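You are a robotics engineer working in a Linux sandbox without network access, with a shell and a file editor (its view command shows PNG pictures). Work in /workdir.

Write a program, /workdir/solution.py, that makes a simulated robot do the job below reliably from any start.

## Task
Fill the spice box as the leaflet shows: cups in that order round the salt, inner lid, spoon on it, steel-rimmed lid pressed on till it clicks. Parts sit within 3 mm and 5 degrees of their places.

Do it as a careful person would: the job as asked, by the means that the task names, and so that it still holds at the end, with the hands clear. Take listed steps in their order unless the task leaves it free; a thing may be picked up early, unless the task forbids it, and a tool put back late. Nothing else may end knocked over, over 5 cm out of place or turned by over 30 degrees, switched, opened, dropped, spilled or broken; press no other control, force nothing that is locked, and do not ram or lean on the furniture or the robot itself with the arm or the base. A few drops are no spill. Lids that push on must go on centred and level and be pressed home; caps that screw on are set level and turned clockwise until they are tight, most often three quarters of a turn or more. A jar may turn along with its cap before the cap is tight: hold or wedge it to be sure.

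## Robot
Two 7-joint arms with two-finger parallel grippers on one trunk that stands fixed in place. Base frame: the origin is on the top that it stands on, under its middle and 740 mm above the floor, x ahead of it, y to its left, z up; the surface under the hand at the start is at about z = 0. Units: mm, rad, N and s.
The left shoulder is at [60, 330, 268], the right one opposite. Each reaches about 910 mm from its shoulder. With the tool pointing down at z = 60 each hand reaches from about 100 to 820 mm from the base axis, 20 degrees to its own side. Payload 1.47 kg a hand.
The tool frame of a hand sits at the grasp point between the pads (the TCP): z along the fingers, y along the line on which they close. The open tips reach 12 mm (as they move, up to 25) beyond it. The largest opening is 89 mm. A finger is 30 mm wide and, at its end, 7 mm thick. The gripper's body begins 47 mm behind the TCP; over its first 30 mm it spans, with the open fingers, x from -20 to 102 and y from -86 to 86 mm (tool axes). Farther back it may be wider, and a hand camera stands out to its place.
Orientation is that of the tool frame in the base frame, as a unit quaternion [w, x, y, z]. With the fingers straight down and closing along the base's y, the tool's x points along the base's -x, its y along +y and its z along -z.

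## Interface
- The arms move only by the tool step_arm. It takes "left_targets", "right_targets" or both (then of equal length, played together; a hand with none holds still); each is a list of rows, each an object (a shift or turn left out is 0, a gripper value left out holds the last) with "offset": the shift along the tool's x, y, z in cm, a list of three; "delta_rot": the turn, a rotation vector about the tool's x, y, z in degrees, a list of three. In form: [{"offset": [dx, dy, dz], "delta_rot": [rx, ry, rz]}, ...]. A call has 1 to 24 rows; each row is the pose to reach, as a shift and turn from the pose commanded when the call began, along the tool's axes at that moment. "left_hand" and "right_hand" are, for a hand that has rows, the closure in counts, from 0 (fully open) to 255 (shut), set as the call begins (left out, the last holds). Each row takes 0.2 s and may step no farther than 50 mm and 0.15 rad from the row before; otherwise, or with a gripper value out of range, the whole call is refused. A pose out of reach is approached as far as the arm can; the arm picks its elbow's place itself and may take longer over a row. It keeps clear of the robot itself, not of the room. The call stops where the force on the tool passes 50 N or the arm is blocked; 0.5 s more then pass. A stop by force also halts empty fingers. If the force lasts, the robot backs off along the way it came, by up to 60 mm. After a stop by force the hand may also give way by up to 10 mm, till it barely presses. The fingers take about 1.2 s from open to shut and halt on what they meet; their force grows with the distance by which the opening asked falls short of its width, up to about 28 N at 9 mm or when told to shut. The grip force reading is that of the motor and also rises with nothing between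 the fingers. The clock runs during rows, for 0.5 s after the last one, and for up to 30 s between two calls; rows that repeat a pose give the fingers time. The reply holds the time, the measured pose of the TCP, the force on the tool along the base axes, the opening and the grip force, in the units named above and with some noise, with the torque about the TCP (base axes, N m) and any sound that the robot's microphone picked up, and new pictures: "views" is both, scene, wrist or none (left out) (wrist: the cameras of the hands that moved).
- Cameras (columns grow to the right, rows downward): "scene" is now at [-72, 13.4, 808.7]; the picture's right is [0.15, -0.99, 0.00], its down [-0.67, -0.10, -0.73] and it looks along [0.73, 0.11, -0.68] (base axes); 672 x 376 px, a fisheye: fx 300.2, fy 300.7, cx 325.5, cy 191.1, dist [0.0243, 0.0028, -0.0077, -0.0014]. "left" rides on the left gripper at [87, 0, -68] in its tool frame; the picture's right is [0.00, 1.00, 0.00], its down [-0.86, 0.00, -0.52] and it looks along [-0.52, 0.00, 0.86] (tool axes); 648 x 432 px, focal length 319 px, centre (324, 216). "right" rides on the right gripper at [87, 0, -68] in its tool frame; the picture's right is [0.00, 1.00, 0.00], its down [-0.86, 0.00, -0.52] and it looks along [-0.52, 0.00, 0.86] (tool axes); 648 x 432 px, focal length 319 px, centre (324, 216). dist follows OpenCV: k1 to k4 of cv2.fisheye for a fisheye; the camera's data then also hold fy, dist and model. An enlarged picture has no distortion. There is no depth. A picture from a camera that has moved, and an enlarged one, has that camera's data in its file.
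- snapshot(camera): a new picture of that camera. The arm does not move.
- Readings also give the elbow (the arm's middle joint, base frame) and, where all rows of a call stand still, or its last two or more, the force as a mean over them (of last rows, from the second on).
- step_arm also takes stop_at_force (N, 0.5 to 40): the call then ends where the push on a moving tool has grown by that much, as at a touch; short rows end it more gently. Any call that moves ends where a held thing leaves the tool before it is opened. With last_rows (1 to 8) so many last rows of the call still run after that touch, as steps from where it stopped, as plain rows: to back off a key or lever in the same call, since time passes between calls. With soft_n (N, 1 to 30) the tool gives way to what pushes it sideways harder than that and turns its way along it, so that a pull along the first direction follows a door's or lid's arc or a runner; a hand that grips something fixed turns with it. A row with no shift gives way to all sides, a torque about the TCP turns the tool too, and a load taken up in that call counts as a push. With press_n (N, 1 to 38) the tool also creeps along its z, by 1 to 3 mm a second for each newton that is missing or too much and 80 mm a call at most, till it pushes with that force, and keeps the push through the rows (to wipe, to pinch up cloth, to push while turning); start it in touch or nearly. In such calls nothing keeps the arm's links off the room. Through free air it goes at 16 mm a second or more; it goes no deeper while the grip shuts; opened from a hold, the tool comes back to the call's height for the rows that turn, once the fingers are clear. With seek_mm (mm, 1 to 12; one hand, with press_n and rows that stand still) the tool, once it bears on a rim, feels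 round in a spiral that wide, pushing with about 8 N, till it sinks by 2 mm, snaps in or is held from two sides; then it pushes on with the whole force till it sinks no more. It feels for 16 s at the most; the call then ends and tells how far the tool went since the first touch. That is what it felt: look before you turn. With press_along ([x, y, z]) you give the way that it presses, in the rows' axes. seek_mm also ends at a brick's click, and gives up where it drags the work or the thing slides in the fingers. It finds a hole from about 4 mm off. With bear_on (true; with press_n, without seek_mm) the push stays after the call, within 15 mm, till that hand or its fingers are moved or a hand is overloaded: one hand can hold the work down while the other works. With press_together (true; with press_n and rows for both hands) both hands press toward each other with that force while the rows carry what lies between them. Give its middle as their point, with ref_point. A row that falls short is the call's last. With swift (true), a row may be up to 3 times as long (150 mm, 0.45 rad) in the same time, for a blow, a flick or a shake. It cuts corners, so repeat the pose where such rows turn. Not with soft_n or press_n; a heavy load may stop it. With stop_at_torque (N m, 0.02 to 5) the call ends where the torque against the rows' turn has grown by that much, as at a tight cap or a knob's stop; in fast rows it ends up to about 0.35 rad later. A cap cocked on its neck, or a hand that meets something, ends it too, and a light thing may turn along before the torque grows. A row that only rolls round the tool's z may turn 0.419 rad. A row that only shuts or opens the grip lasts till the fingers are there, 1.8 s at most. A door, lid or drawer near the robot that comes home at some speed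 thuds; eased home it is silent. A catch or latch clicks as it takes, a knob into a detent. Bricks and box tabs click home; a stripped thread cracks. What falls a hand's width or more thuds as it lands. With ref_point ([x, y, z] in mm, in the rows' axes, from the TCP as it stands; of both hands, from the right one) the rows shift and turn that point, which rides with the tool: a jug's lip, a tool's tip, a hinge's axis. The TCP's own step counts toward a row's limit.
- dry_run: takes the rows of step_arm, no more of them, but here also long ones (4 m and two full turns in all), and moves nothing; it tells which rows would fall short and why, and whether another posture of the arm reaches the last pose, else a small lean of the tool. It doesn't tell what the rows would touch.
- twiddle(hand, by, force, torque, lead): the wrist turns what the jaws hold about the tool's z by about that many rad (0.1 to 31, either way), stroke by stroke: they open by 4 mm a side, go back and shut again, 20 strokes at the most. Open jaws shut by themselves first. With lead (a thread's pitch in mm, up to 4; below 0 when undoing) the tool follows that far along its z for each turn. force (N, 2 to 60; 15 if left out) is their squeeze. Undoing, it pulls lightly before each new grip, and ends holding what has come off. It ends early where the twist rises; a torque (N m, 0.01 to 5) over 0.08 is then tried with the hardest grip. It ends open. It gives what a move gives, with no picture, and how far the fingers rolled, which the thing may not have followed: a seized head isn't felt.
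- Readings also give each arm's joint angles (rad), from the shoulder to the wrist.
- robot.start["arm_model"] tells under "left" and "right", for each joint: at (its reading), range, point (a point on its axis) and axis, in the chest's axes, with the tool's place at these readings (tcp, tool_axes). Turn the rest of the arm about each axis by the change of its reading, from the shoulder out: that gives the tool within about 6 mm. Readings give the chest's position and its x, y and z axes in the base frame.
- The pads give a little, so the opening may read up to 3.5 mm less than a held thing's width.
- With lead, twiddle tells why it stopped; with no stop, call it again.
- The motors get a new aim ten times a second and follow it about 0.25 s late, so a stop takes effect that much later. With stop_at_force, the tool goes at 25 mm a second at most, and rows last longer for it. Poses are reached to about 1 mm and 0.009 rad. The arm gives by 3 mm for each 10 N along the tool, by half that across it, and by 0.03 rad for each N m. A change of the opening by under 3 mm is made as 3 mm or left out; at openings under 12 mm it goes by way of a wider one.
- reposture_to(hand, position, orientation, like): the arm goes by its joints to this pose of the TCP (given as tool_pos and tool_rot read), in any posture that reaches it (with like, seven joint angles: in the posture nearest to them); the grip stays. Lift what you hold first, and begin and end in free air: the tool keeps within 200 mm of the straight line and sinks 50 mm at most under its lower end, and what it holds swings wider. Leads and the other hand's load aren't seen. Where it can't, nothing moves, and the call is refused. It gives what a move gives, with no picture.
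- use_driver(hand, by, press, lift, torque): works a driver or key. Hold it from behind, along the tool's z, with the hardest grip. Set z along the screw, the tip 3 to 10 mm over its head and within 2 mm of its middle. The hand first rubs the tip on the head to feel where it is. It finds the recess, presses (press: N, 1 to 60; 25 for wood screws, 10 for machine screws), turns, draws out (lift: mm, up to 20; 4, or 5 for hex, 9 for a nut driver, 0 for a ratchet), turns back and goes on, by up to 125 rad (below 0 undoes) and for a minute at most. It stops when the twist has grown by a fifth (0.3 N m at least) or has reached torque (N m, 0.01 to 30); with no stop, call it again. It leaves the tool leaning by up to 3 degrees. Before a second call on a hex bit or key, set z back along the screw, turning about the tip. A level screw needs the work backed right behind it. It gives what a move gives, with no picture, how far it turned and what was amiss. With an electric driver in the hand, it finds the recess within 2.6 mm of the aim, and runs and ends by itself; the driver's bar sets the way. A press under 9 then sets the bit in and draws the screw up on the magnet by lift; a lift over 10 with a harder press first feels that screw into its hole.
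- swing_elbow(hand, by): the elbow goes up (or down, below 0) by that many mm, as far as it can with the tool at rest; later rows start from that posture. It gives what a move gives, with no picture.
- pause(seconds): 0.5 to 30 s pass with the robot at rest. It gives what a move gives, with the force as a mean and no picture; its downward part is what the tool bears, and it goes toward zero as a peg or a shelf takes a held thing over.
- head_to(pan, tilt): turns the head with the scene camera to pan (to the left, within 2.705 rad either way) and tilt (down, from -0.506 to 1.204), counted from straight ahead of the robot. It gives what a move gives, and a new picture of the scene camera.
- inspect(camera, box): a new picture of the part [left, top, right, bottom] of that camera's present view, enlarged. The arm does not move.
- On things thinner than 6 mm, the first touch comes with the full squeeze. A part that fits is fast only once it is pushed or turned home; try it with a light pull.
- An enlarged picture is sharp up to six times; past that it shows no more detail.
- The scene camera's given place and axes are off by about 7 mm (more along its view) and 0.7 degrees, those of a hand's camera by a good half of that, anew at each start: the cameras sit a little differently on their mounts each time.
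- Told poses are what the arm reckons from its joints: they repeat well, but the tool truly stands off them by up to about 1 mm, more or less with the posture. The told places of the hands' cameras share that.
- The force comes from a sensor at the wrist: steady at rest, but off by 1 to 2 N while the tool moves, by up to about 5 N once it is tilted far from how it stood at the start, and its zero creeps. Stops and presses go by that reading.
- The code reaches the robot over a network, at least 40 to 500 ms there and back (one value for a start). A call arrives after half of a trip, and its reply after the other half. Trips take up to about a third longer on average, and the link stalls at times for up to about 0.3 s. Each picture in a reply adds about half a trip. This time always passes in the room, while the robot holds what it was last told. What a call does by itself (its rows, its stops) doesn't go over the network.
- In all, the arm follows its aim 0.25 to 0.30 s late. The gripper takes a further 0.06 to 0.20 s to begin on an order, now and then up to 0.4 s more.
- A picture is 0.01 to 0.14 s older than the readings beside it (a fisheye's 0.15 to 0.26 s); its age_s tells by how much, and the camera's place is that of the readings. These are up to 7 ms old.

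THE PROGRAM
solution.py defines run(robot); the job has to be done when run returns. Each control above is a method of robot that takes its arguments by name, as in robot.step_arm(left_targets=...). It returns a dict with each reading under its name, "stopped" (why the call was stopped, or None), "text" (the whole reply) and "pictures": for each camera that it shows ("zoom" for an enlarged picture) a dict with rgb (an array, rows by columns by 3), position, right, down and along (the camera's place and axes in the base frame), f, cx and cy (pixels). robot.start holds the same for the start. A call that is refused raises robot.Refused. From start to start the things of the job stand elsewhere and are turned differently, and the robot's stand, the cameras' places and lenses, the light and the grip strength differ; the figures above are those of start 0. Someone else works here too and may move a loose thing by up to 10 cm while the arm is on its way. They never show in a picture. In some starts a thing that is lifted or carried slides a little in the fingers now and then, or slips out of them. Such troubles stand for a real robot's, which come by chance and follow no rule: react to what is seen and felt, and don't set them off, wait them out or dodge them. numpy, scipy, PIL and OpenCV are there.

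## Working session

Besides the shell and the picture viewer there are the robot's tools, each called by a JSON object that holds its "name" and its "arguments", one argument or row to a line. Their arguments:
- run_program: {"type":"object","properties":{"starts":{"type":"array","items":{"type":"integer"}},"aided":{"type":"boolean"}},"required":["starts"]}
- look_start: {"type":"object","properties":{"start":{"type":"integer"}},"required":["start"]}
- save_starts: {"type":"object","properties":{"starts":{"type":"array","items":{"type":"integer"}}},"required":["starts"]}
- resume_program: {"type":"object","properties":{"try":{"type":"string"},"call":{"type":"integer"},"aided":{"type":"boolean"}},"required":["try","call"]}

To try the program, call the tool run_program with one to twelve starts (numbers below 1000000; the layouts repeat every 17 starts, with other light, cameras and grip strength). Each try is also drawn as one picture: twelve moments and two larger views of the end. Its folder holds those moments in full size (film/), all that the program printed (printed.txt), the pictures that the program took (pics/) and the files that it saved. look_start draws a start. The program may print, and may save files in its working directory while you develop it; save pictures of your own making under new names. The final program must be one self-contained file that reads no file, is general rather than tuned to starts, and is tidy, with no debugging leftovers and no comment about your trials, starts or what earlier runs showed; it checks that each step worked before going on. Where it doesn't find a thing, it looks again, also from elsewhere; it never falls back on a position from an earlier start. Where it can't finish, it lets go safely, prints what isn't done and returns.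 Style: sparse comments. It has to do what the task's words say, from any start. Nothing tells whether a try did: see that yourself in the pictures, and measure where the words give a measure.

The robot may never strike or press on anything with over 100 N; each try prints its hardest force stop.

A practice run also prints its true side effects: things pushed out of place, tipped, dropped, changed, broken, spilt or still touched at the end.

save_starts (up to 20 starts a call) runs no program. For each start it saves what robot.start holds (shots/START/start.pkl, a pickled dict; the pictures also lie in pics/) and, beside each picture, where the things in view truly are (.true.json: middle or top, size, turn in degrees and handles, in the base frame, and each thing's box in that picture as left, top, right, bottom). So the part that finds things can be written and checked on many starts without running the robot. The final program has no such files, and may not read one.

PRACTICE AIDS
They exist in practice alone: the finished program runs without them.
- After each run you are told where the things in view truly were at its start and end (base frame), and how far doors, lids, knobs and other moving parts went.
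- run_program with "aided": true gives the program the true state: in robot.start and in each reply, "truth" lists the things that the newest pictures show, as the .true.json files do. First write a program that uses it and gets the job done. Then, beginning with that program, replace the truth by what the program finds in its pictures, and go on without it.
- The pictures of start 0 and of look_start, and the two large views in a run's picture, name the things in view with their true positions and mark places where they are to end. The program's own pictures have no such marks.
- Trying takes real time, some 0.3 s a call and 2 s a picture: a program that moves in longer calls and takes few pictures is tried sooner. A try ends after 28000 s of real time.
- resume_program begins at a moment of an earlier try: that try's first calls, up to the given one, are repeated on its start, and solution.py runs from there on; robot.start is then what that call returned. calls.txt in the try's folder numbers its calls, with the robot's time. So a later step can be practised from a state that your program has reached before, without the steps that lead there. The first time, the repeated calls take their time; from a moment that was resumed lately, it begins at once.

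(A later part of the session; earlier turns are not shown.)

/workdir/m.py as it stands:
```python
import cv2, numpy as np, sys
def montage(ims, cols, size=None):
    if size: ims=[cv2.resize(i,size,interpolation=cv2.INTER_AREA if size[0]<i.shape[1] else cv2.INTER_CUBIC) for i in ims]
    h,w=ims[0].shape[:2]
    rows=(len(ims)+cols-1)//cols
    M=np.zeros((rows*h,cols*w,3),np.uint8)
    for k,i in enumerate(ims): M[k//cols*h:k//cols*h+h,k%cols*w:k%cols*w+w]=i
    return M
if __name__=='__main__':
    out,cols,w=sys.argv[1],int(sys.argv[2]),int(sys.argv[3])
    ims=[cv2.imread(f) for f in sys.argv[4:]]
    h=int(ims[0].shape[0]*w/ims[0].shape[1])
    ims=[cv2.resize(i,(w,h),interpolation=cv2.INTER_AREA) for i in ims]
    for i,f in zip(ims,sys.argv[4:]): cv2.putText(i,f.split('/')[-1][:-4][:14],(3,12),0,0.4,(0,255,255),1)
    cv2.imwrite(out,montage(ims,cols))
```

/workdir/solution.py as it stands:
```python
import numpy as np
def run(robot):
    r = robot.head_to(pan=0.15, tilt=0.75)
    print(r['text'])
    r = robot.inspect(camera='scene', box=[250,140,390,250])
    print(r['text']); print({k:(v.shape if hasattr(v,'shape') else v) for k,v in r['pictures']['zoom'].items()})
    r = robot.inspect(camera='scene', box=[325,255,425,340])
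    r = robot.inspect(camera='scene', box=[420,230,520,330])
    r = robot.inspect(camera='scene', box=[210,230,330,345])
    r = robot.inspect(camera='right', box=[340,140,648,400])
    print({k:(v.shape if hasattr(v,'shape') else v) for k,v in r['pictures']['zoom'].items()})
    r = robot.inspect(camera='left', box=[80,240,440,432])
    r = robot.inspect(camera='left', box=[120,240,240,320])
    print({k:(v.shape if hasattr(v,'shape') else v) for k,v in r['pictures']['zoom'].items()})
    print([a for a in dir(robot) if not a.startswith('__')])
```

View /workdir/v.png

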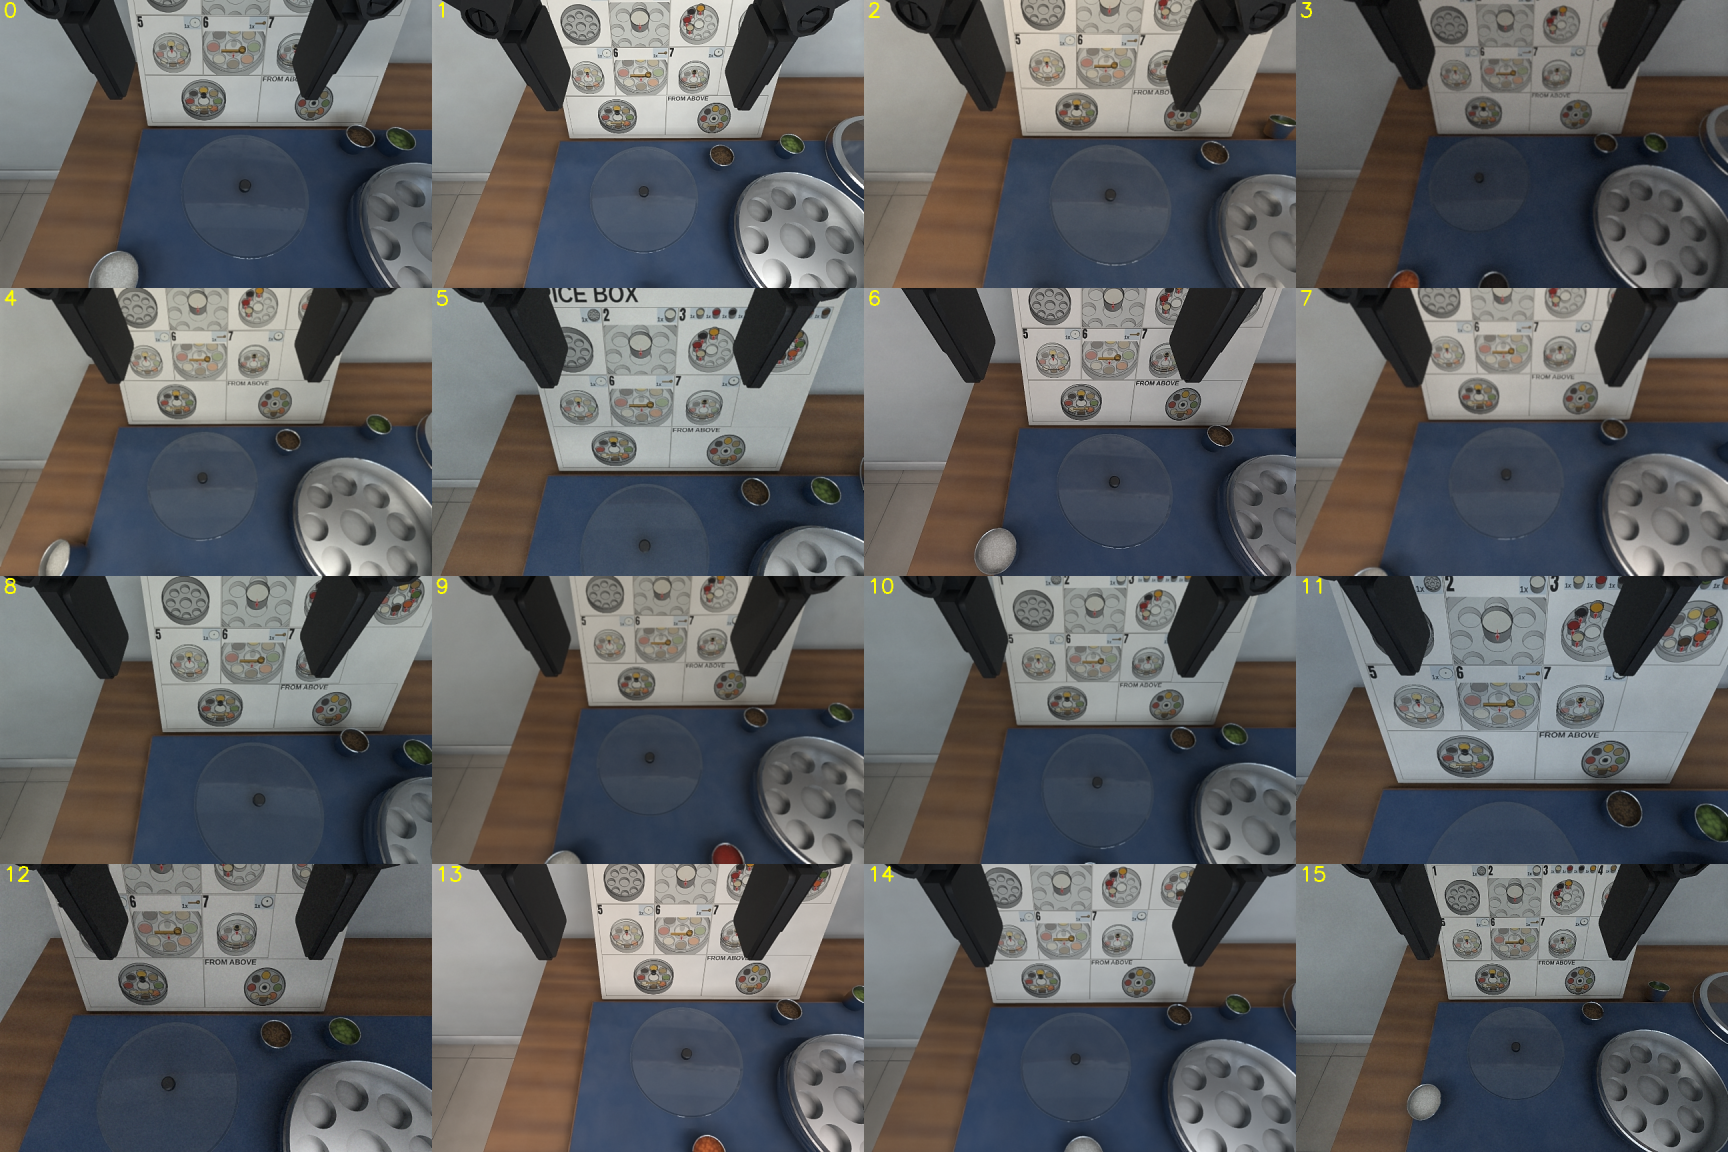

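```bash
cd /workdir; cat > base.py <<'E'
import numpy as np, cv2, pickle
from scipy.spatial.transform import Rotation as Rot, Slerp
CAM_P=np.array([87.,0,-68]); 
def Rz(a): return Rot.from_euler('z',a,degrees=True).as_matrix()
def Rx(a): return Rot.from_euler('x',a,degrees=True).as_matrix()
def Ry(a): return Rot.from_euler('y',a,degrees=True).as_matrix()
DOWN=np.diag([-1.,1,-1])
class Bot:
    def __init__(s,robot):
        s.r=robot; s.last=robot.start; s.log=[]
    def pose(s,h):
        q=s.last[h+'_tool_rot']
        return np.array(s.last[h+'_tool_pos'],float), Rot.from_quat([q[1],q[2],q[3],q[0]]).as_matrix()
    def rows(s,h,p,R,step=45,ang=0.13):
        p0,R0=s.pose(h)
        d=R0.T@(np.array(p,float)-p0); w=Rot.from_matrix(R0.T@R).as_rotvec()
        n=int(max(1,np.ceil(np.linalg.norm(d)/step),np.ceil(np.linalg.norm(w)/ang)))
        return [{'offset':list(map(float,d*k/n/10)),'delta_rot':list(map(float,np.degrees(w)*k/n))} for k in range(1,n+1)]
    def go(s,h,p,R,step=45,**kw):
        while True:
            rows=s.rows(h,p,R,step)
            s.last=s.r.step_arm(**{h+'_targets':rows[:24]},**kw)
            if s.last['stopped']: print('STOP',s.last['stopped']); break
            if len(rows)<=24: break
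        p1,R1=s.pose(h)
        print(h,'err',np.round(p1-p,1),round(np.degrees(Rot.from_matrix(R1.T@R).magnitude()),2),s.last[h+'_joint angles'],s.last[h+'_wrist_force'])
        return s.last
    def grip(s,h,c,n=1):
        s.last=s.r.step_arm(**{h+'_targets':[{'offset':[0,0,0]}]*n,h+'_hand':int(c)})
        print('grip',c,s.last[h+'_grip_width'],s.last[h+'_gripper_force'],s.last['t'])
    def look(s,h,target,dist,yaw,pitch,**kw):
        # pitch: camera axis from straight down (deg), positive forward
        R=Rz(yaw)@Ry(-(pitch-31.1))@DOWN
        al=R@np.array([-0.5168,0,0.8561])
        s.go(h,np.array(target)-al*dist-R@CAM_P,R,**kw)
    def zoom(s,h,c,k,tag=''):
        W,H=(672,376) if h=='scene' else (648,432)
        w=W/k/2;hh=H/k/2
        r=s.r.inspect(camera=h,box=[int(c[0]-w),int(c[1]-hh),int(c[0]+w),int(c[1]+hh)])
        z=r['pictures']['zoom']; print('zoom',tag,z['f'],z['cx'],z['cy'],z['rgb'].shape, list(r.keys())[:8])
        return z
def proj(pic,P):
    d=np.asarray(P,float)-pic['position']
    z=d@pic['along']
    return np.stack([pic['cx']+pic['f']*(d@pic['right'])/z, pic['cy']+pic['f']*(d@pic['down'])/z],-1)
E
cat base.py > solution.py; cat >> solution.py <<'E'
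def run(robot):
    b=Bot(robot)
    b.go('right',[400,-400,330],DOWN)
    b.grip('left',255)
    # leaflet
    b.look('left',[650,161,135],420,0,50,views='wrist')
    pic=b.last['pictures']['left']
    for P in ([690,260,190],[690,60,190],[640,260,120],[640,100,120],[580,260,45],[580,65,45]):
        b.zoom('left',proj(pic,P),3.2)
    b.look('left',[580,65,45],220,0,45,views='wrist')
    b.zoom('left',(324,216),2.6)
    b.grip('left',0)
    # box from above
    b.look('left',[340,-50,40],330,0,0,views='wrist')
    b.zoom('left',(324,216),1.6)
    b.zoom('left',(400,216),4)
    b.look('left',[340,-50,40],280,-90,65,views='wrist')
    b.zoom('left',(324,216),1.9)
    b.zoom('left',(430,200),5)
    b.look('left',[237,146,29],210,-90,60,views='wrist')
    b.zoom('left',(324,216),4.5)
    b.look('left',[420,195,20],250,0,60,views='wrist')
    b.zoom('left',(324,216),4.5)
    b.go('left',[400,300,330],DOWN)
    b.look('right',[485,-332,36],260,0,65,views='wrist')
    b.zoom('right',(324,216),1.9)
    b.look('right',[308,-428,26],220,0,0,views='wrist')
    b.zoom('right',(324,216),4)
    b.look('right',[308,-428,26],220,0,55,views='wrist')
    b.zoom('right',(324,216),4)
E
```

```text
(no output)
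```

{"name": "run_program", "arguments": {
  "starts": [0],
  "aided": true
}}

```text
start 0: the program ran to its end; ended at 34 s after 29 calls; force stops 0; side effects: none; picture: runs/004_start0/film.png
truly, at the start (base frame, mm): round spice box middle [340.0, -50.0, 37.0], turned -90.0 degrees; turmeric cup middle [215.0, -207.0, 29.0], turned 28.0 degrees; mustard seed cup middle [156.0, -17.0, 17.0], turned -114.0 degrees; chilli powder cup middle [184.0, 297.0, 23.0], turned -128.0 degrees; urad dal cup middle [179.0, -331.0, 17.0], turned 117.0 degrees; cumin seed cup middle [500.0, 0.0, 29.0], turned -90.0 degrees; red lentil cup middle [237.0, 146.0, 29.0], turned 2.0 degrees; cardamom cup middle [495.0, -65.0, 29.0], turned -103.0 degrees; coriander seed cup middle [286.0, -295.0, 29.0], turned 171.0 degrees; salt cup middle [301.0, 358.0, 29.0], turned 158.0 degrees; flat inner lid middle [420.0, 195.0, 22.0], turned -90.0 degrees; brass spice spoon middle [308.0, -428.0, 26.0], turned -90.0 degrees; deep window lid middle [485.0, -332.0, 36.0], turned 22.0 degrees; spice box leaflet middle [646.0, 161.0, 133.0], turned -90.0 degrees; blue work board middle [370.0, -50.0, 10.0], turned -90.0 degrees
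truly, at the end (base frame, mm): round spice box middle [340.0, -50.0, 37.0], turned -90.0 degrees; turmeric cup middle [215.0, -207.0, 29.0], turned 28.0 degrees; mustard seed cup middle [156.0, -17.0, 17.0], turned -114.0 degrees; chilli powder cup middle [184.0, 297.0, 23.0], turned -128.0 degrees; urad dal cup middle [179.0, -331.0, 17.0], turned 117.0 degrees; cumin seed cup middle [500.0, 0.0, 29.0], turned -90.0 degrees; red lentil cup middle [237.0, 146.0, 29.0], turned 2.0 degrees; cardamom cup middle [495.0, -65.0, 29.0], turned -103.0 degrees; coriander seed cup middle [286.0, -295.0, 29.0], turned 171.0 degrees; salt cup middle [301.0, 358.0, 29.0], turned 158.0 degrees; flat inner lid middle [420.0, 195.0, 22.0], turned -90.0 degrees; brass spice spoon middle [308.0, -428.0, 26.0], turned -90.0 degrees; deep window lid middle [485.0, -332.0, 36.0], turned 22.0 degrees; spice box leaflet middle [646.0, 161.0, 133.0], turned -90.0 degrees; blue work board middle [370.0, -50.0, 10.0], turned -90.0 degrees
'pictures']
zoom  1020.8 87.2 496.0 (432, 648, 3) ['stopped', 'text', '3.20 times; it has an f, cx and cy of its own', 'truth', 'pictures']
zoom  1018.3 555.4 492.1 (432, 648, 3) ['stopped', 'text', '3.19 times; it has an f, cx and cy of its own', 'truth', 'pictures']
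left err [ 0.2 -0.2  0.2] 0.28 [0.948, 0.185, -0.405, 2.121, -0.093, 0.644, -2.512] [-1.0, -0.5, 0.2]
zoom  825.2 325.3 217.3 (432, 648, 3) ['stopped', 'text', '2.59 times; it has an f, cx and cy of its own', 'truth', 'pictures']
grip 0 88.7 0.1 11.7
left err [0.4 0.7 1.2] 0.34 [0.902, 0.424, -0.271, 1.391, 0.424, 1.782, -2.52] [1.9, -0.2, -0.5]
zoom  510.4 324.8 216.0 (432, 648, 3) ['stopped', 'text', '1.60 times; it has an f, cx and cy of its own', 'truth', 'pictures']
zoom  1276.1 20.0 216.0 (432, 648, 3) ['stopped', 'text', '4.00 times; it has an f, cx and cy of its own', 'truth', 'pictures']
left err [  1.4 -14.4  11.4] 10.43 [-1.065, 2.058, 1.923, 2.616, -1.482, 1.655, -3.06] [0.8, -0.3, 0.4]
zoom  606.2 325.0 217.0 (432, 648, 3) ['stopped', 'text', '1.90 times; it has an f, cx and cy of its own', 'truth', 'pictures']
zoom  1584.1 -199.9 297.9 (432, 648, 3) ['stopped', 'text', '4.97 times; it has an f, cx and cy of its own', 'truth', 'pictures']
left err [ 101.2 -135.7   44.3] 9.5 [-1.082, 2.059, 1.922, 2.63, -1.475, 1.658, -3.058] [0.9, -0.2, 0.4]
zoom  1435.6 324.0 216.0 (432, 648, 3) ['stopped', 'text', '4.50 times; it has an f, cx and cy of its own', 'truth', 'pictures']
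left err [ 13.8 -59.1  17.5] 43.35 [-1.468, 1.682, 1.897, 2.932, -1.564, 1.353, -2.409] [-0.4, -0.2, 0.2]
zoom  1435.6 324.0 216.0 (432, 648, 3) ['stopped', 'text', '4.50 times; it has an f, cx and cy of its own', 'truth', 'pictures']
left err [-0.6  0.1  1.2] 0.11 [-1.408, 1.201, 2.306, 2.1, -0.834, 1.936, -2.166] [-0.1, -0.4, -0.2]
right err [ 0.2 -0.4  0.8] 0.49 [0.609, -1.281, -1.066, 3.136, -1.513, 0.833, -2.314] [0.1, -0.2, -0.2]
zoom  606.2 325.0 217.0 (432, 648, 3) ['stopped', 'text', '1.90 times; it has an f, cx and cy of its own', 'truth', 'pictures']
right err [-0.6  0.2 -1.1] 0.18 [1.426, -0.737, -1.494, 2.246, -0.632, 1.639, -2.786] [-0.2, -0.1, -0.1]
zoom  1276.1 324.0 216.0 (432, 648, 3) ['stopped', 'text', '4.00 times; it has an f, cx and cy of its own', 'truth', 'pictures']
right err [11.9 -1.2  3. ] 5.6 [0.065, -1.887, -1.08, 3.163, -1.098, 1.559, -3.063] [0.2, 0.4, 0.1]
zoom  1276.1 324.0 216.0 (432, 648, 3) ['stopped', 'text', '4.00 times; it has an f, cx and cy of its own', 'truth', 'pictures']
```

```bash
cd /workdir/runs/004_start0; ls pics/*.png | xargs -n1 basename | tr '\n' ' '; cat calls.txt | tr '\n' ';'; cd pics; python3 - <<'E'
import cv2,json,numpy as np,glob
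# rectify leaflet views
fs=sorted(glob.glob('*zoom.png'))[:6]
o=np.array([549.5,161,0.]); up=np.array([193,0,265.]); up/=np.linalg.norm(up); rt=np.array([0,-1.,0])
S=3.6
u,v=np.meshgrid(np.arange(-215,215,1/S),np.arange(335,-5,-1/S))
P=o+u[...,None]*rt+v[...,None]*up
out=np.zeros(u.shape+(3,),np.uint8); best=np.full(u.shape,1e9)
for f in [sorted(glob.glob('*_left.png'))[1]]+fs:
    j=json.load(open(f[:-3]+'json')); im=cv2.imread(f)
    d=P-j['position']; z=d@j['along']
    x=j['cx']+j['f']*(d@j['right'])/z; y=j['cy']+j['f']*(d@j['down'])/z
    w=cv2.remap(im,x.astype('f4'),y.astype('f4'),cv2.INTER_CUBIC)
    sc=np.maximum(abs(x-324)/324,abs(y-216)/216); sc=np.where(sc<0.99,sc+(5 if 'left' in f else 0),1e9)
    m=sc<best; out[m]=w[m]; best[m]=sc[m]
cv2.imwrite('/workdir/v.png',out)
E
```

```text
000_left.png 000_right.png 000_scene.png 003_left.png 005_zoom.png 006_zoom.png 007_zoom.png 008_zoom.png 009_zoom.png 010_zoom.png 011_left.png 012_zoom.png 015_left.png 016_zoom.png 017_zoom.png 018_left.png 020_zoom.png 021_zoom.png 022_left.png 023_zoom.png 024_left.png 025_zoom.png 028_right.png 029_zoom.png 030_right.png 032_zoom.png 033_right.png 034_zoom.png 1 2.5 s step_arm;2 4.6 s step_arm;3 5.9 s step_arm;4 6.1 s inspect;5 6.5 s inspect;6 6.7 s inspect;7 6.9 s inspect;8 7.1 s inspect;9 7.3 s inspect;10 9.3 s step_arm;11 9.6 s inspect;12 11.7 s step_arm;13 13.8 s step_arm;14 14.0 s inspect;15 14.2 s inspect;16 19.7 s step_arm;17 19.9 s inspect;18 20.1 s inspect;19 21.1 s step_arm;20 21.3 s inspect;21 23.3 s step_arm;22 23.5 s inspect;23 25.7 s step_arm;24 28.1 s step_arm;25 28.3 s inspect;26 30.9 s step_arm;27 31.1 s inspect;28 33.4 s step_arm;29 33.6 s inspect;
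```

View /workdir/v.png

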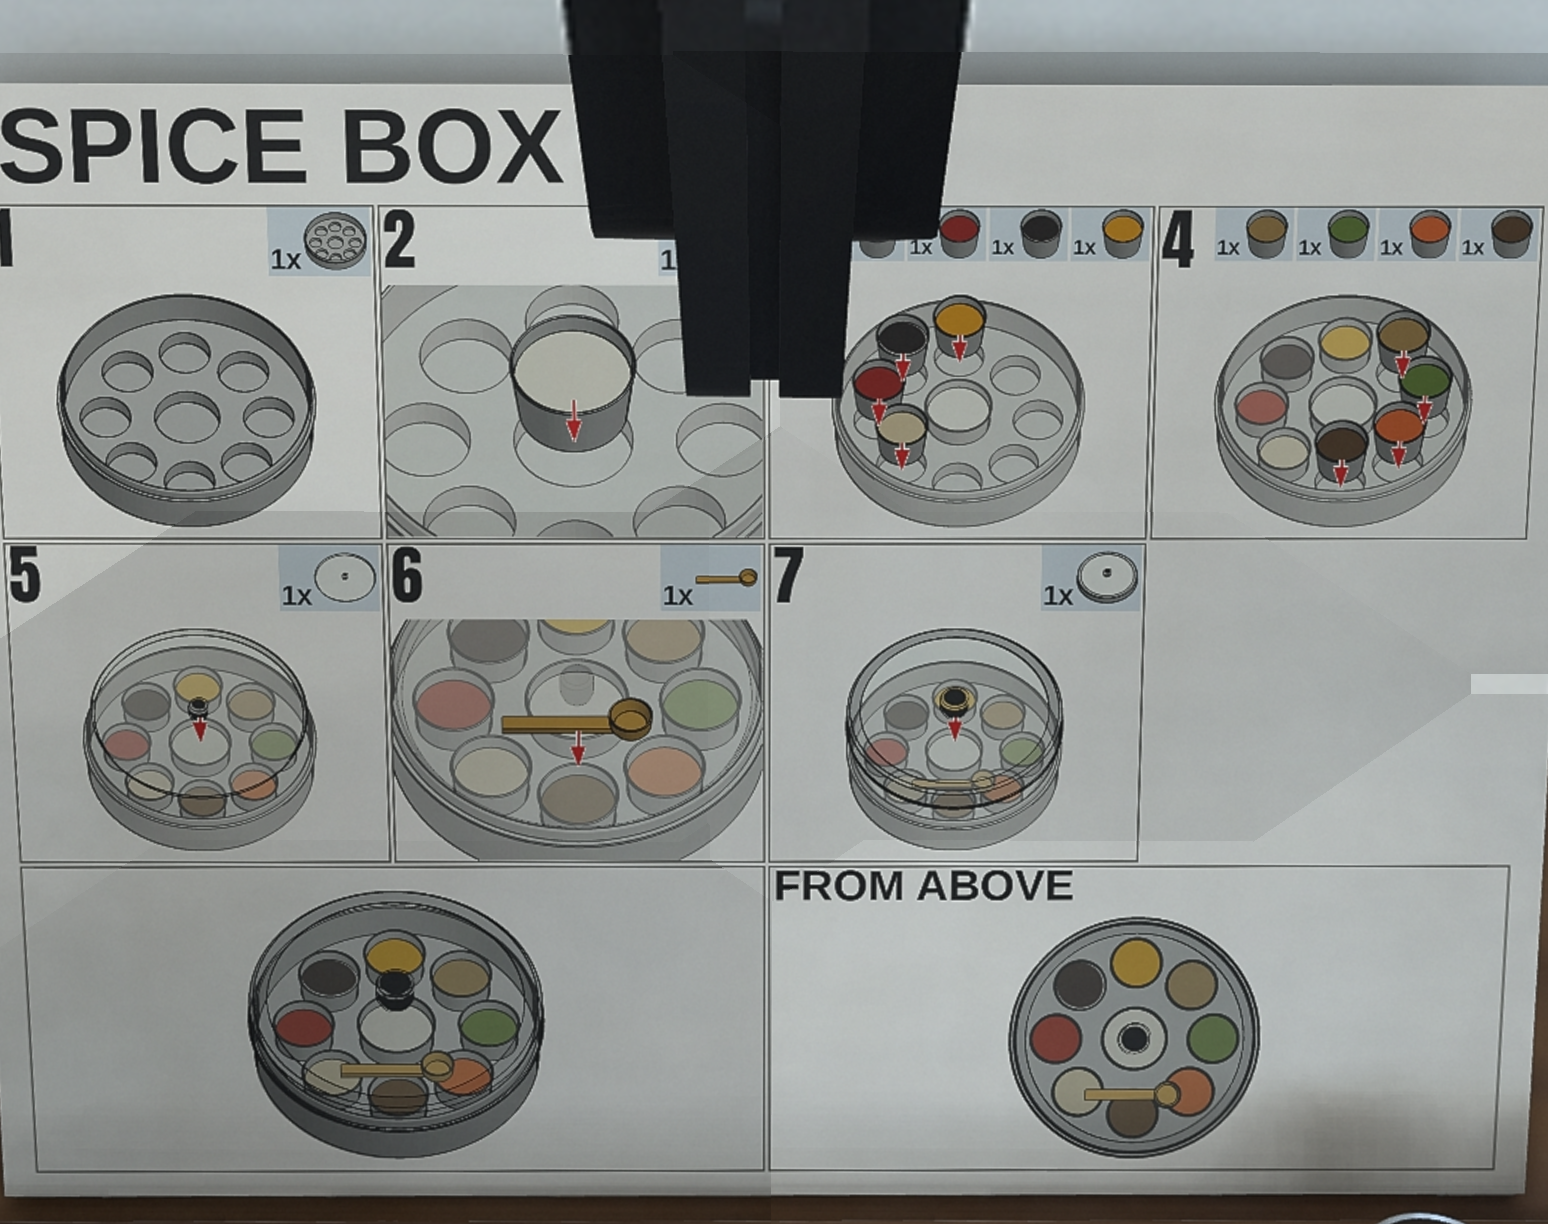

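```bash
cd /workdir/runs/004_start0/pics; python3 /workdir/m.py /workdir/v.png 2 648 012_zoom.png 016_zoom.png 017_zoom.png 020_zoom.png 029_zoom.png 032_zoom.png 034_zoom.png 025_zoom.png
```

```text
(no output)
```

View /workdir/v.png

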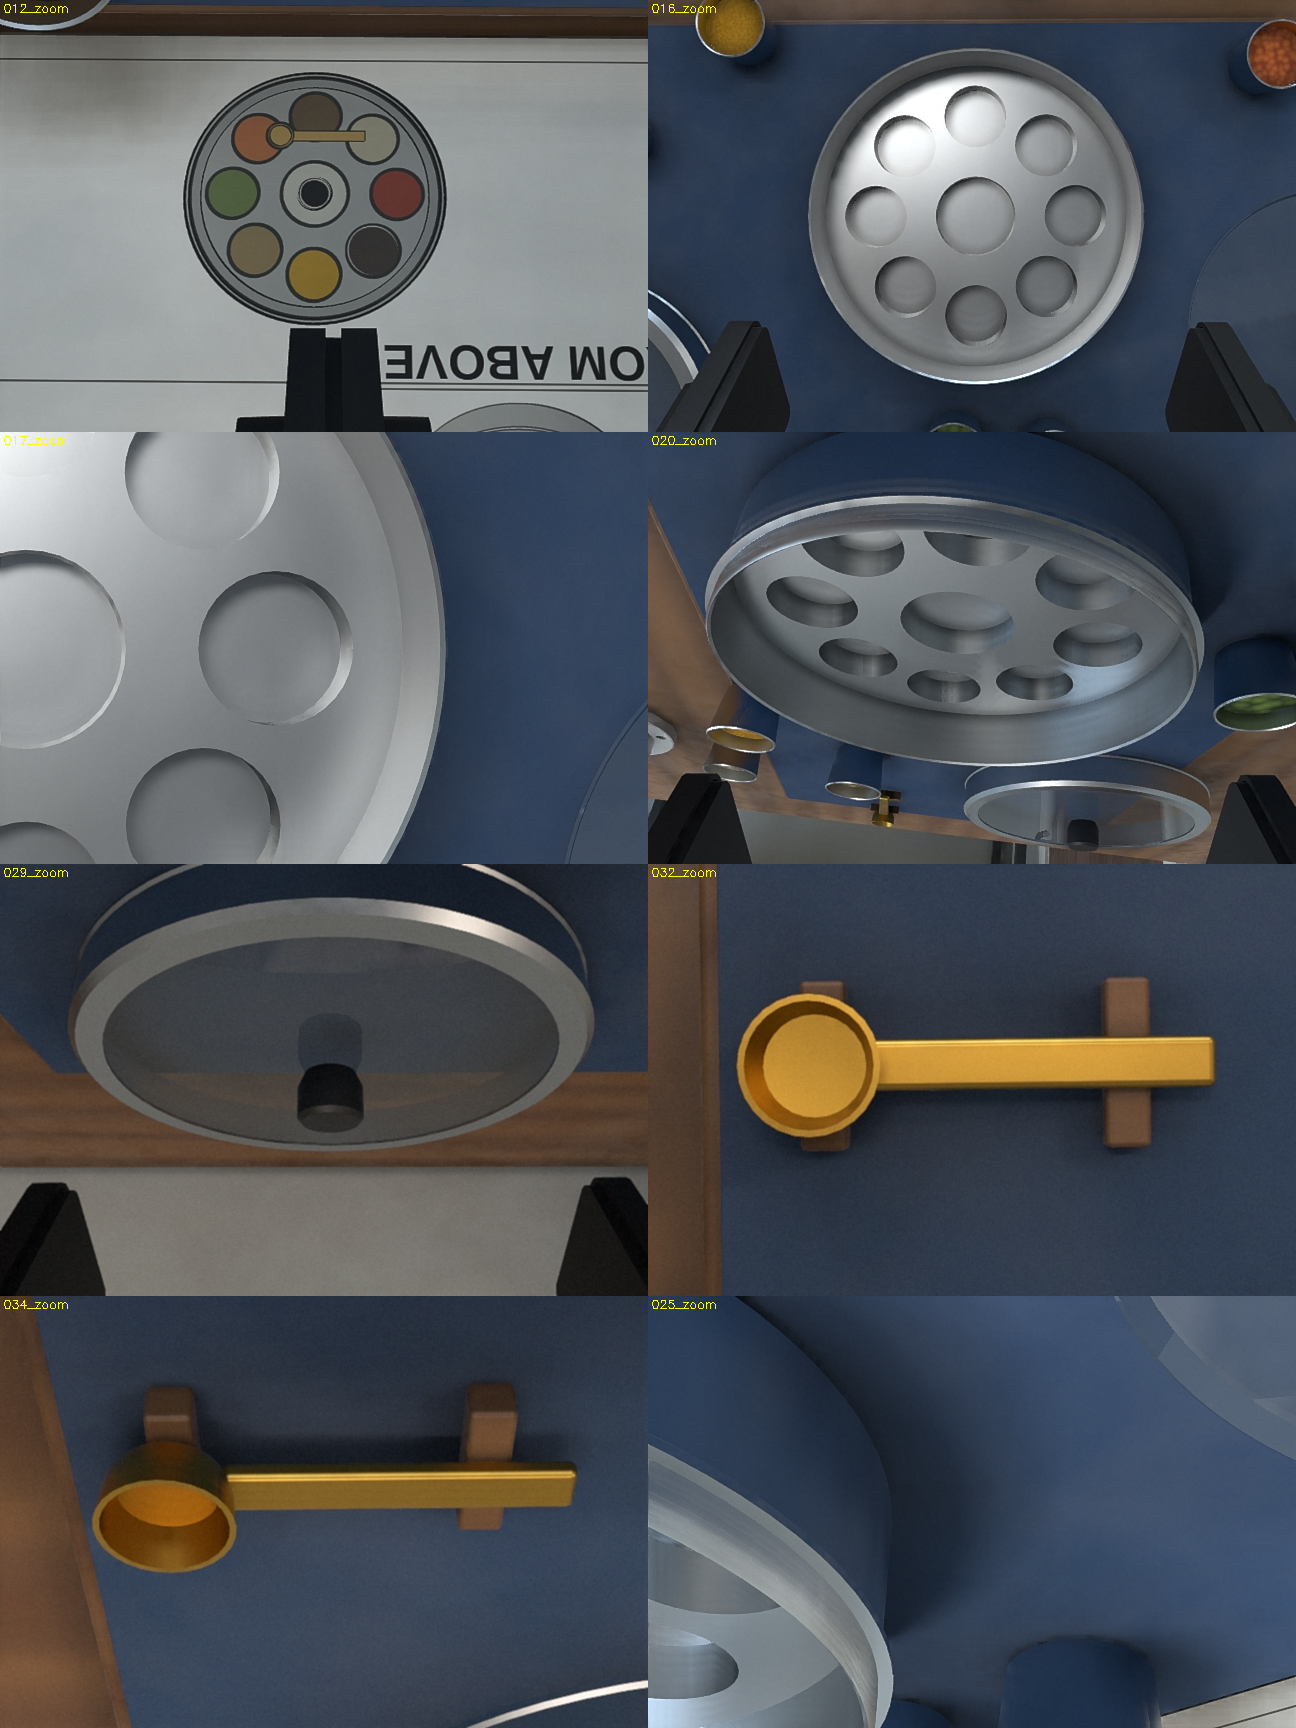

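```bash
cd /workdir; python3 - <<'E'
import cv2,numpy as np
from scipy.optimize import least_squares
from scipy.ndimage import map_coordinates, gaussian_filter
im=cv2.imread('runs/004_start0/pics/012_zoom.png').astype(float)
g=gaussian_filter(im.sum(2),0.6)
C0={0:(314,274),-45:(255,250),-90:(232,193),-135:(257,139),180:(315,117),135:(372,139),90:(396,194),45:(374,251)}
cs=[];ws=[]
for a,c in list(C0.items())+[(None,(314,194))]:
    r0=26 if a is not None else 33
    th=np.linspace(0,2*np.pi,90,endpoint=False); rr=np.arange(r0-4,r0+4,0.1)
    X=c[0]+np.cos(th)[:,None]*rr; Y=c[1]+np.sin(th)[:,None]*rr
    v=map_coordinates(g,[Y,X],order=3); k=v.argmin(1)
    p=np.c_[X[range(90),k],Y[range(90),k]]
    f=lambda q:(np.hypot((p[:,0]-q[0]),(p[:,1]-q[1])*q[3])-q[2])
    q=least_squares(f,[*c,r0,1],loss='cauchy',f_scale=0.3).x
    print(a,q.round(2)); cs.append(q[:2]); ws.append((0,0) if a is None else (np.cos(np.radians(a)),np.sin(np.radians(a))))
H,_=cv2.findHomography(np.array(ws),np.array(cs))
print((cv2.perspectiveTransform(np.array(ws)[None],H)[0]-cs).round(2))
S=500
u,v=np.meshgrid(np.arange(-1.7*S,1.7*S)/S,np.arange(-1.7*S,1.7*S)/S)
P=cv2.perspectiveTransform(np.stack([-v,-u],-1).reshape(1,-1,2),H)[0].reshape(u.shape+(2,)).astype('f4')
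W=cv2.remap(im.astype('f4'),P[...,0],P[...,1],cv2.INTER_CUBIC)
G=W.sum(2); c=int(1.7*S)
from scipy.signal import find_peaks
def mins(pr,off): 
    k,_=find_peaks(-gaussian_filter(pr,2),prominence=25); return ((k-off)/S).round(3)
print('row0',mins(G[c-3:c+3].mean(0),c))
print('col0',mins(G[:,c-3:c+3].mean(1),c))
print('colh',mins(G[:,c-200:c-190].mean(1),c))
print('rowS',mins(G[c+355:c+370].mean(0),c))
print('colB',mins(G[:,c+205:c+220].mean(1),c))
cv2.imwrite('v.png',cv2.resize(W[c-200:,:].clip(0,255).astype('u1'),None,fx=.5,fy=.5,interpolation=cv2.INTER_AREA))
E
```

```text
0 [313.29 274.16  26.54   1.01]
-45 [254.68 249.58  26.58   1.03]
-90 [232.28 192.69  25.99   1.04]
-135 [257.52 138.11  25.24   1.05]
180 [315.15 116.75  25.54   1.05]
135 [371.96 138.76  25.68   1.06]
90 [396.48 193.81  26.16   1.04]
45 [372.58 250.24  26.99   1.02]
None [314.27 193.31  33.44   1.04]
[[ 0.06 -0.16]
 [-0.12 -0.03]
 [-0.1   0.1 ]
 [ 0.25  0.14]
 [-0.08 -0.3 ]
 [-0.03  0.14]
 [-0.08  0.  ]
 [ 0.14  0.11]
 [-0.04 -0.01]]
row0 [-1.586 -1.532 -1.39  -1.32  -0.684 -0.406 -0.346 -0.204 -0.15   0.19
  0.408  0.678  1.314  1.39   1.526  1.584]
col0 [-1.588 -1.532 -1.394 -1.316 -1.168 -0.688 -0.404 -0.288 -0.202  0.152
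  0.196  0.408  0.574  0.676  0.756  0.82   1.322  1.394  1.53   1.59 ]
colh [-1.596 -1.538 -1.48  -1.332 -0.778 -0.624 -0.118  0.114  0.672  0.816
  1.334  1.48   1.54 ]
rowS [-1.412 -1.35  -1.188 -1.024 -0.614  0.27   0.3    0.562  0.598  1.022
  1.19   1.348  1.414]
colB [-1.532 -1.474 -1.324 -0.842 -0.562 -0.042  0.574  0.618  0.884  0.918
  1.326  1.472  1.534]
```

View /workdir/v.png

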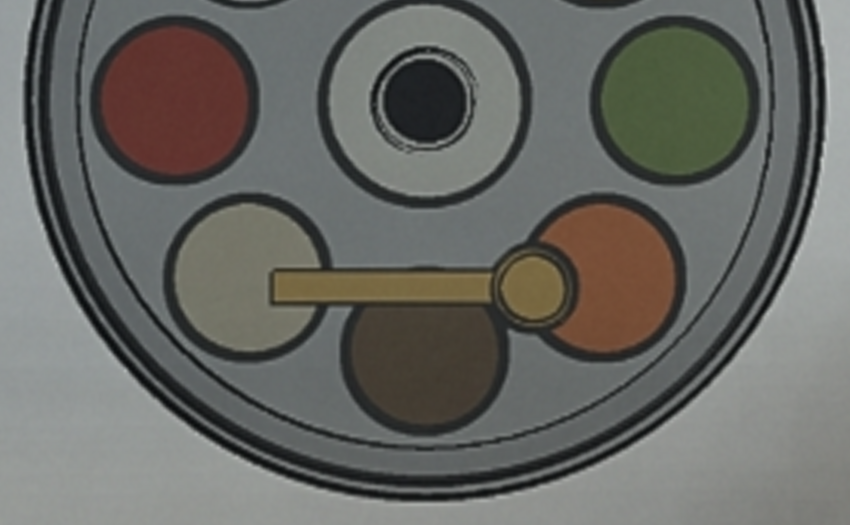

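```bash
cd /workdir; cat >> base.py <<'E'
def sproj(pic,P):
    d=np.asarray(P,float)-pic['position']
    x,y,z=d@pic['right'],d@pic['down'],d@pic['along']
    r=np.hypot(x,y); t=np.arctan2(r,z); k=pic['dist']
    td=t*(1+k[0]*t**2+k[1]*t**4+k[2]*t**6+k[3]*t**8)
    return np.stack([pic['cx']+pic['f']*td*x/r, pic['cy']+pic['fy']*td*y/r],-1)
def szoom(b,P,half=40):
    pic=b.scene; c=sproj(pic,P)
    r=b.r.inspect(camera='scene',box=[int(c[0]-half),int(c[1]-half),int(c[0]+half),int(c[1]+half)])
    return r['pictures']['zoom']
def head(b,P):
    pan=np.arctan2(P[1],P[0]+150); tilt=np.arctan2(800-P[2],np.hypot(P[0]+80,P[1]))
    b.last=b.r.head_to(pan=float(pan),tilt=float(min(tilt,1.2))); b.scene=b.last['pictures']['scene']
E
cat base.py > solution.py; cat >> solution.py <<'E'
def run(robot):
    b=Bot(robot)
    b.go('right',[400,-450,330],DOWN)
    # salt? take the lentil
    b.go('left',[237,146,200],Rz(-20)@DOWN)
    b.grip('left',90)
    b.go('left',[237,146,110],Rz(-20)@DOWN,views='wrist')
    b.go('left',[237,146,58],Rz(-20)@DOWN,views='wrist',stop_at_force=5)
    b.grip('left',255)
    print(b.last['text'])
    b.go('left',[237,146,150],Rz(-20)@DOWN,views='wrist')
    b.zoom('left',(324,300),2.5)
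    print(b.last['truth'])
    P=np.array([420,0,260.])
    b.go('left',P,Rz(0)@DOWN,views='wrist')
    # right camera looks at it from the side (along +y), and from the front
    b.look('right',P+[0,0,-10],260,90,80,views='wrist')
    b.zoom('right',proj(b.last['pictures']['right'],P+[0,0,-10]),3.5)
    b.go('left',P,Rz(-90)@DOWN,views='both')
    b.zoom('right',(324,216),3.5)
    b.zoom('right',(324,216),1.5)
    b.go('right',[400,-450,330],DOWN)
    b.go('left',[237,146,150],Rz(-20)@DOWN)
    b.go('left',[237,146,64],Rz(-20)@DOWN)
    b.go('left',[237,146,54],Rz(-20)@DOWN,stop_at_force=3)
    print(b.last['text'])
    b.grip('left',60)
    b.go('left',[237,146,150],Rz(-20)@DOWN)
    b.go('left',P,Rz(-90)@DOWN)
    b.look('right',P+[0,0,-10],260,90,80,views='wrist')
    for c in (0,60,100,128,160,200,255):
        b.grip('left',c)
        b.zoom('right',(324,240),2.5,str(c))
E
```

```text
(no output)
```

{"name": "run_program", "arguments": {
  "starts": [0],
  "aided": true
}}

```text
start 0: the program ran to its end; ended at 53 s after 36 calls; force stops 0; side effects: none; picture: runs/005_start0/film.png
truly, at the start (base frame, mm): round spice box middle [340.0, -50.0, 37.0], turned -90.0 degrees; turmeric cup middle [215.0, -207.0, 29.0], turned 28.0 degrees; mustard seed cup middle [156.0, -17.0, 17.0], turned -114.0 degrees; chilli powder cup middle [184.0, 297.0, 23.0], turned -128.0 degrees; urad dal cup middle [179.0, -331.0, 17.0], turned 117.0 degrees; cumin seed cup middle [500.0, 0.0, 29.0], turned -90.0 degrees; red lentil cup middle [237.0, 146.0, 29.0], turned 2.0 degrees; cardamom cup middle [495.0, -65.0, 29.0], turned -103.0 degrees; coriander seed cup middle [286.0, -295.0, 29.0], turned 171.0 degrees; salt cup middle [301.0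, 358.0, 29.0], turned 158.0 degrees; flat inner lid middle [420.0, 195.0, 22.0], turned -90.0 degrees; brass spice spoon middle [308.0, -428.0, 26.0], turned -90.0 degrees; deep window lid middle [485.0, -332.0, 36.0], turned 22.0 degrees; spice box leaflet middle [646.0, 161.0, 133.0], turned -90.0 degrees; blue work board middle [370.0, -50.0, 10.0], turned -90.0 degrees
truly, at the end (base frame, mm): round spice box middle [340.0, -50.0, 37.0], turned -90.0 degrees; turmeric cup middle [215.0, -207.0, 29.0], turned 28.0 degrees; mustard seed cup middle [156.0, -17.0, 17.0], turned -114.0 degrees; chilli powder cup middle [184.0, 297.0, 23.0], turned -128.0 degrees; urad dal cup middle [179.0, -331.0, 17.0], turned 117.0 degrees; cumin seed cup middle [500.0, 0.0, 29.0], turned -90.0 degrees; red lentil cup middle [237.0, 146.0, 29.0], turned 2.0 degrees; cardamom cup middle [495.0, -65.0, 29.0], turned -103.0 degrees; coriander seed cup middle [286.0, -295.0, 29.0], turned 171.0 degrees; salt cup middle [301.0, 358.0, 29.0], turned 158.0 degrees; flat inner lid middle [420.0, 195.0, 22.0], turned -90.0 degrees; brass spice spoon middle [308.0, -428.0, 26.0], turned -90.0 degrees; deep window lid middle [485.0, -332.0, 36.0], turned 22.0 degrees; blue work board middle [370.0, -50.0, 10.0], turned -90.0 degrees; spice box leaflet middle [646.0, 161.0, 133.0], turned -90.0 degrees
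 line, as far along as the tool got
left err [-0.5 -0.2  4.1] 0.08 [-1.087, 1.724, 1.73, 2.855, -1.461, 1.763, -1.723] [-0.6, 0.1, 1.1]
t: 34.1
left_tool_pos: [236.5, 145.8, 58.1]
left_tool_rot: [0.0, 0.173, 0.985, 0.0]
left_wrist_force: [-0.6, 0.1, 1.1]
left_torque: [0.0, -0.01, 0.01]
left_grip_width: 43.5
left_gripper_force: 27.6
left_joint angles: [-1.087, 1.724, 1.73, 2.855, -1.461, 1.763, -1.723]
left_elbow: [241.1, 563.1, 230.9]
right_tool_pos: [400.2, -450.5, 329.3]
right_tool_rot: [0.001, -0.002, 1.0, 0.0]
right_wrist_force: [0.0, -0.1, 0.0]
right_torque: [0.02, 0.0, -0.01]
right_grip_width: 88.7
right_gripper_force: 0.0
right_joint angles: [1.625, -1.463, -0.763, 2.009, -1.04, 2.218, -2.426]
right_elbow: [112.1, -615.0, 338.0]
left joints allow a turn about the tool's z of: [1.222, -4.887]
chest position: [0.0, -0.0, 268.0]
chest axes: [[1.0, 0.0, 0.0], [0.0, 1.0, 0.0], [0.0, 0.0, 1.0]]
head pan, tilt: [0.152, 0.745]
stopped in row 1 (left hand): the force on the tool changed by as much as was asked; the commanded pose now lies on the row's line, as far along as the tool got
grip 60 67.9 0.1 35.4
left err [-0.7  0.4  0. ] 0.18 [-0.965, 1.67, 2.101, 2.74, -1.114, 1.862, -1.674] [0.3, 0.1, -0.2]
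left err [-2.5  2.6 -3. ] 1.47 [-0.126, 1.703, 2.328, 1.787, -1.538, 2.33, -3.063] [-0.1, -0.5, 0.2]
right err [ -5.1 -73.5   3.9] 24.6 [2.04, -2.018, -0.684, 2.325, -1.157, 1.845, -3.063] [0.4, -0.2, 0.0]
grip 0 88.7 0.1 43.6
zoom 0 796.6 325.2 157.3 (432, 648, 3) ['stopped', 'text', '2.50 times; it has an f, cx and cy of its own', 'truth', 'pictures']
grip 60 67.9 0.2 45.1
zoom 60 796.6 325.2 157.3 (432, 648, 3) ['stopped', 'text', '2.50 times; it has an f, cx and cy of its own', 'truth', 'pictures']
grip 100 53.9 0.2 46.6
zoom 100 796.6 325.2 157.3 (432, 648, 3) ['stopped', 'text', '2.50 times; it has an f, cx and cy of its own', 'truth', 'pictures']
grip 128 44.1 0.1 47.9
zoom 128 796.6 325.2 157.3 (432, 648, 3) ['stopped', 'text', '2.50 times; it has an f, cx and cy of its own', 'truth', 'pictures']
grip 160 32.8 0.0 49.4
zoom 160 796.6 325.2 157.3 (432, 648, 3) ['stopped', 'text', '2.50 times; it has an f, cx and cy of its own', 'truth', 'pictures']
grip 200 18.8 0.1 50.9
zoom 200 796.6 325.2 157.3 (432, 648, 3) ['stopped', 'text', '2.50 times; it has an f, cx and cy of its own', 'truth', 'pictures']
grip 255 0.0 22.9 52.8
zoom 255 796.6 325.2 157.3 (432, 648, 3) ['stopped', 'text', '2.50 times; it has an f, cx and cy of its own', 'truth', 'pictures']
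```

```bash
cd /workdir/runs/005_start0; grep -v "^zoom\|^right_\|^chest\|^head" printed.txt | cut -c1-170 | head -32; cd pics; ls *.png | tr '\n' ' '; python3 /workdir/m.py /workdir/v.png 3 500 $(ls *.png | grep -v ^000 | head -18)
```

```text
right err [-0.4  0.6  1. ] 0.11 [0.721, -0.635, -0.771, 2.117, -0.426, 1.515, -3.058] [-0.2, -0.1, 0.0]
left err [-0.6  0.2 -0.1] 0.22 [1.091, -0.792, -0.251, 2.754, -0.197, 1.171, -2.503] [0.1, -0.1, 0.1]
grip 90 58.0 0.1 6.6
left err [-0.1  0.1  0.9] 0.3 [1.08, -0.614, -0.316, 2.927, -0.248, 0.826, -2.503] [0.2, 0.0, 0.3]
left err [ 0.3  0.1 -0.1] 0.37 [1.086, -0.41, -0.361, 2.99, -0.264, 0.55, -2.513] [-0.2, 0.0, 0.0]
grip 255 43.5 27.8 12.7
t: 12.7
left_tool_pos: [237.4, 146.1, 58.1]
left_tool_rot: [0.0, 0.175, 0.985, -0.003]
left_wrist_force: [-0.2, -0.1, 0.1]
left_mean force: [-0.13, 0.03, 0.25]
left_torque: [0.0, -0.03, 0.0]
left_grip_width: 43.5
left_gripper_force: 27.8
left_joint angles: [1.086, -0.412, -0.36, 2.99, -0.265, 0.55, -2.513]
left_elbow: [43.1, 402.0, 555.9]
left joints allow a turn about the tool's z of: [1.222, -6.283]
left err [ 0.  -0.2 -0.7] 0.34 [1.082, -0.717, -0.284, 2.862, -0.225, 0.986, -2.494] [0.3, 0.2, -0.4]
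[{'name': 'round spice box', 'centre': [340.0, -50.0, 37.0], 'size': [212.0, 212.0, 50.0], 'yaw': -90.0, 'tilt': 0, 'foot_top_z': [12.0, 62.0]}, {'name': 'turmeric cup', 
left err [ 0.5 -0.7  1. ] 0.47 [1.094, 0.042, -0.358, 1.902, 0.014, 1.194, -2.407] [0.0, 0.0, -0.2]
right err [ -5.6 -74.6   4.1] 24.86 [2.039, -2.021, -0.681, 2.328, -1.157, 1.847, -3.056] [-0.1, -0.3, 0.0]
left err [ 0.2  0.4 -0.1] 2.29 [-0.14, 1.653, 2.288, 1.765, -1.513, 2.3, -3.06] [-0.4, -0.1, -0.4]
right err [ 0.2 -0.6 -0.9] 0.51 [1.625, -1.464, -0.763, 2.005, -1.038, 2.218, -2.426] [0.3, 0.1, -0.1]
left err [-0.3 -0.2 -1.2] 0.38 [-0.925, 1.733, 2.101, 2.737, -1.141, 1.922, -1.653] [0.2, 0.0, -0.3]
left err [0.5 0.3 0.5] 0.14 [-1.08, 1.728, 1.759, 2.85, -1.436, 1.777, -1.721] [-0.3, 0.0, -0.3]
STOP stopped in row 1 (left hand): the force on the tool changed by as much as was asked; the commanded pose now lies on the row's line, as far along as the tool got
left err [-0.5 -0.2  4.1] 0.08 [-1.087, 1.724, 1.73, 2.855, -1.461, 1.763, -1.723] [-0.6, 0.1, 1.1]
t: 34.1
left_tool_pos: [236.5, 145.8, 58.1]
left_tool_rot: [0.0, 0.173, 0.985, 0.0]
left_wrist_force: [-0.6, 0.1, 1.1]
left_torque: [0.0, -0.01, 0.01]
000_left.png 000_right.png 000_scene.png 005_left.png 006_left.png 009_left.png 010_zoom.png 011_left.png 013_right.png 014_zoom.png 015_left.png 015_scene.png 016_zoom.png 017_zoom.png 027_right.png 029_zoom.png 032_zoom.png 034_zoom.png 036_zoom.png 038_zoom.png 041_zoom.png 043_zoom.png 
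```

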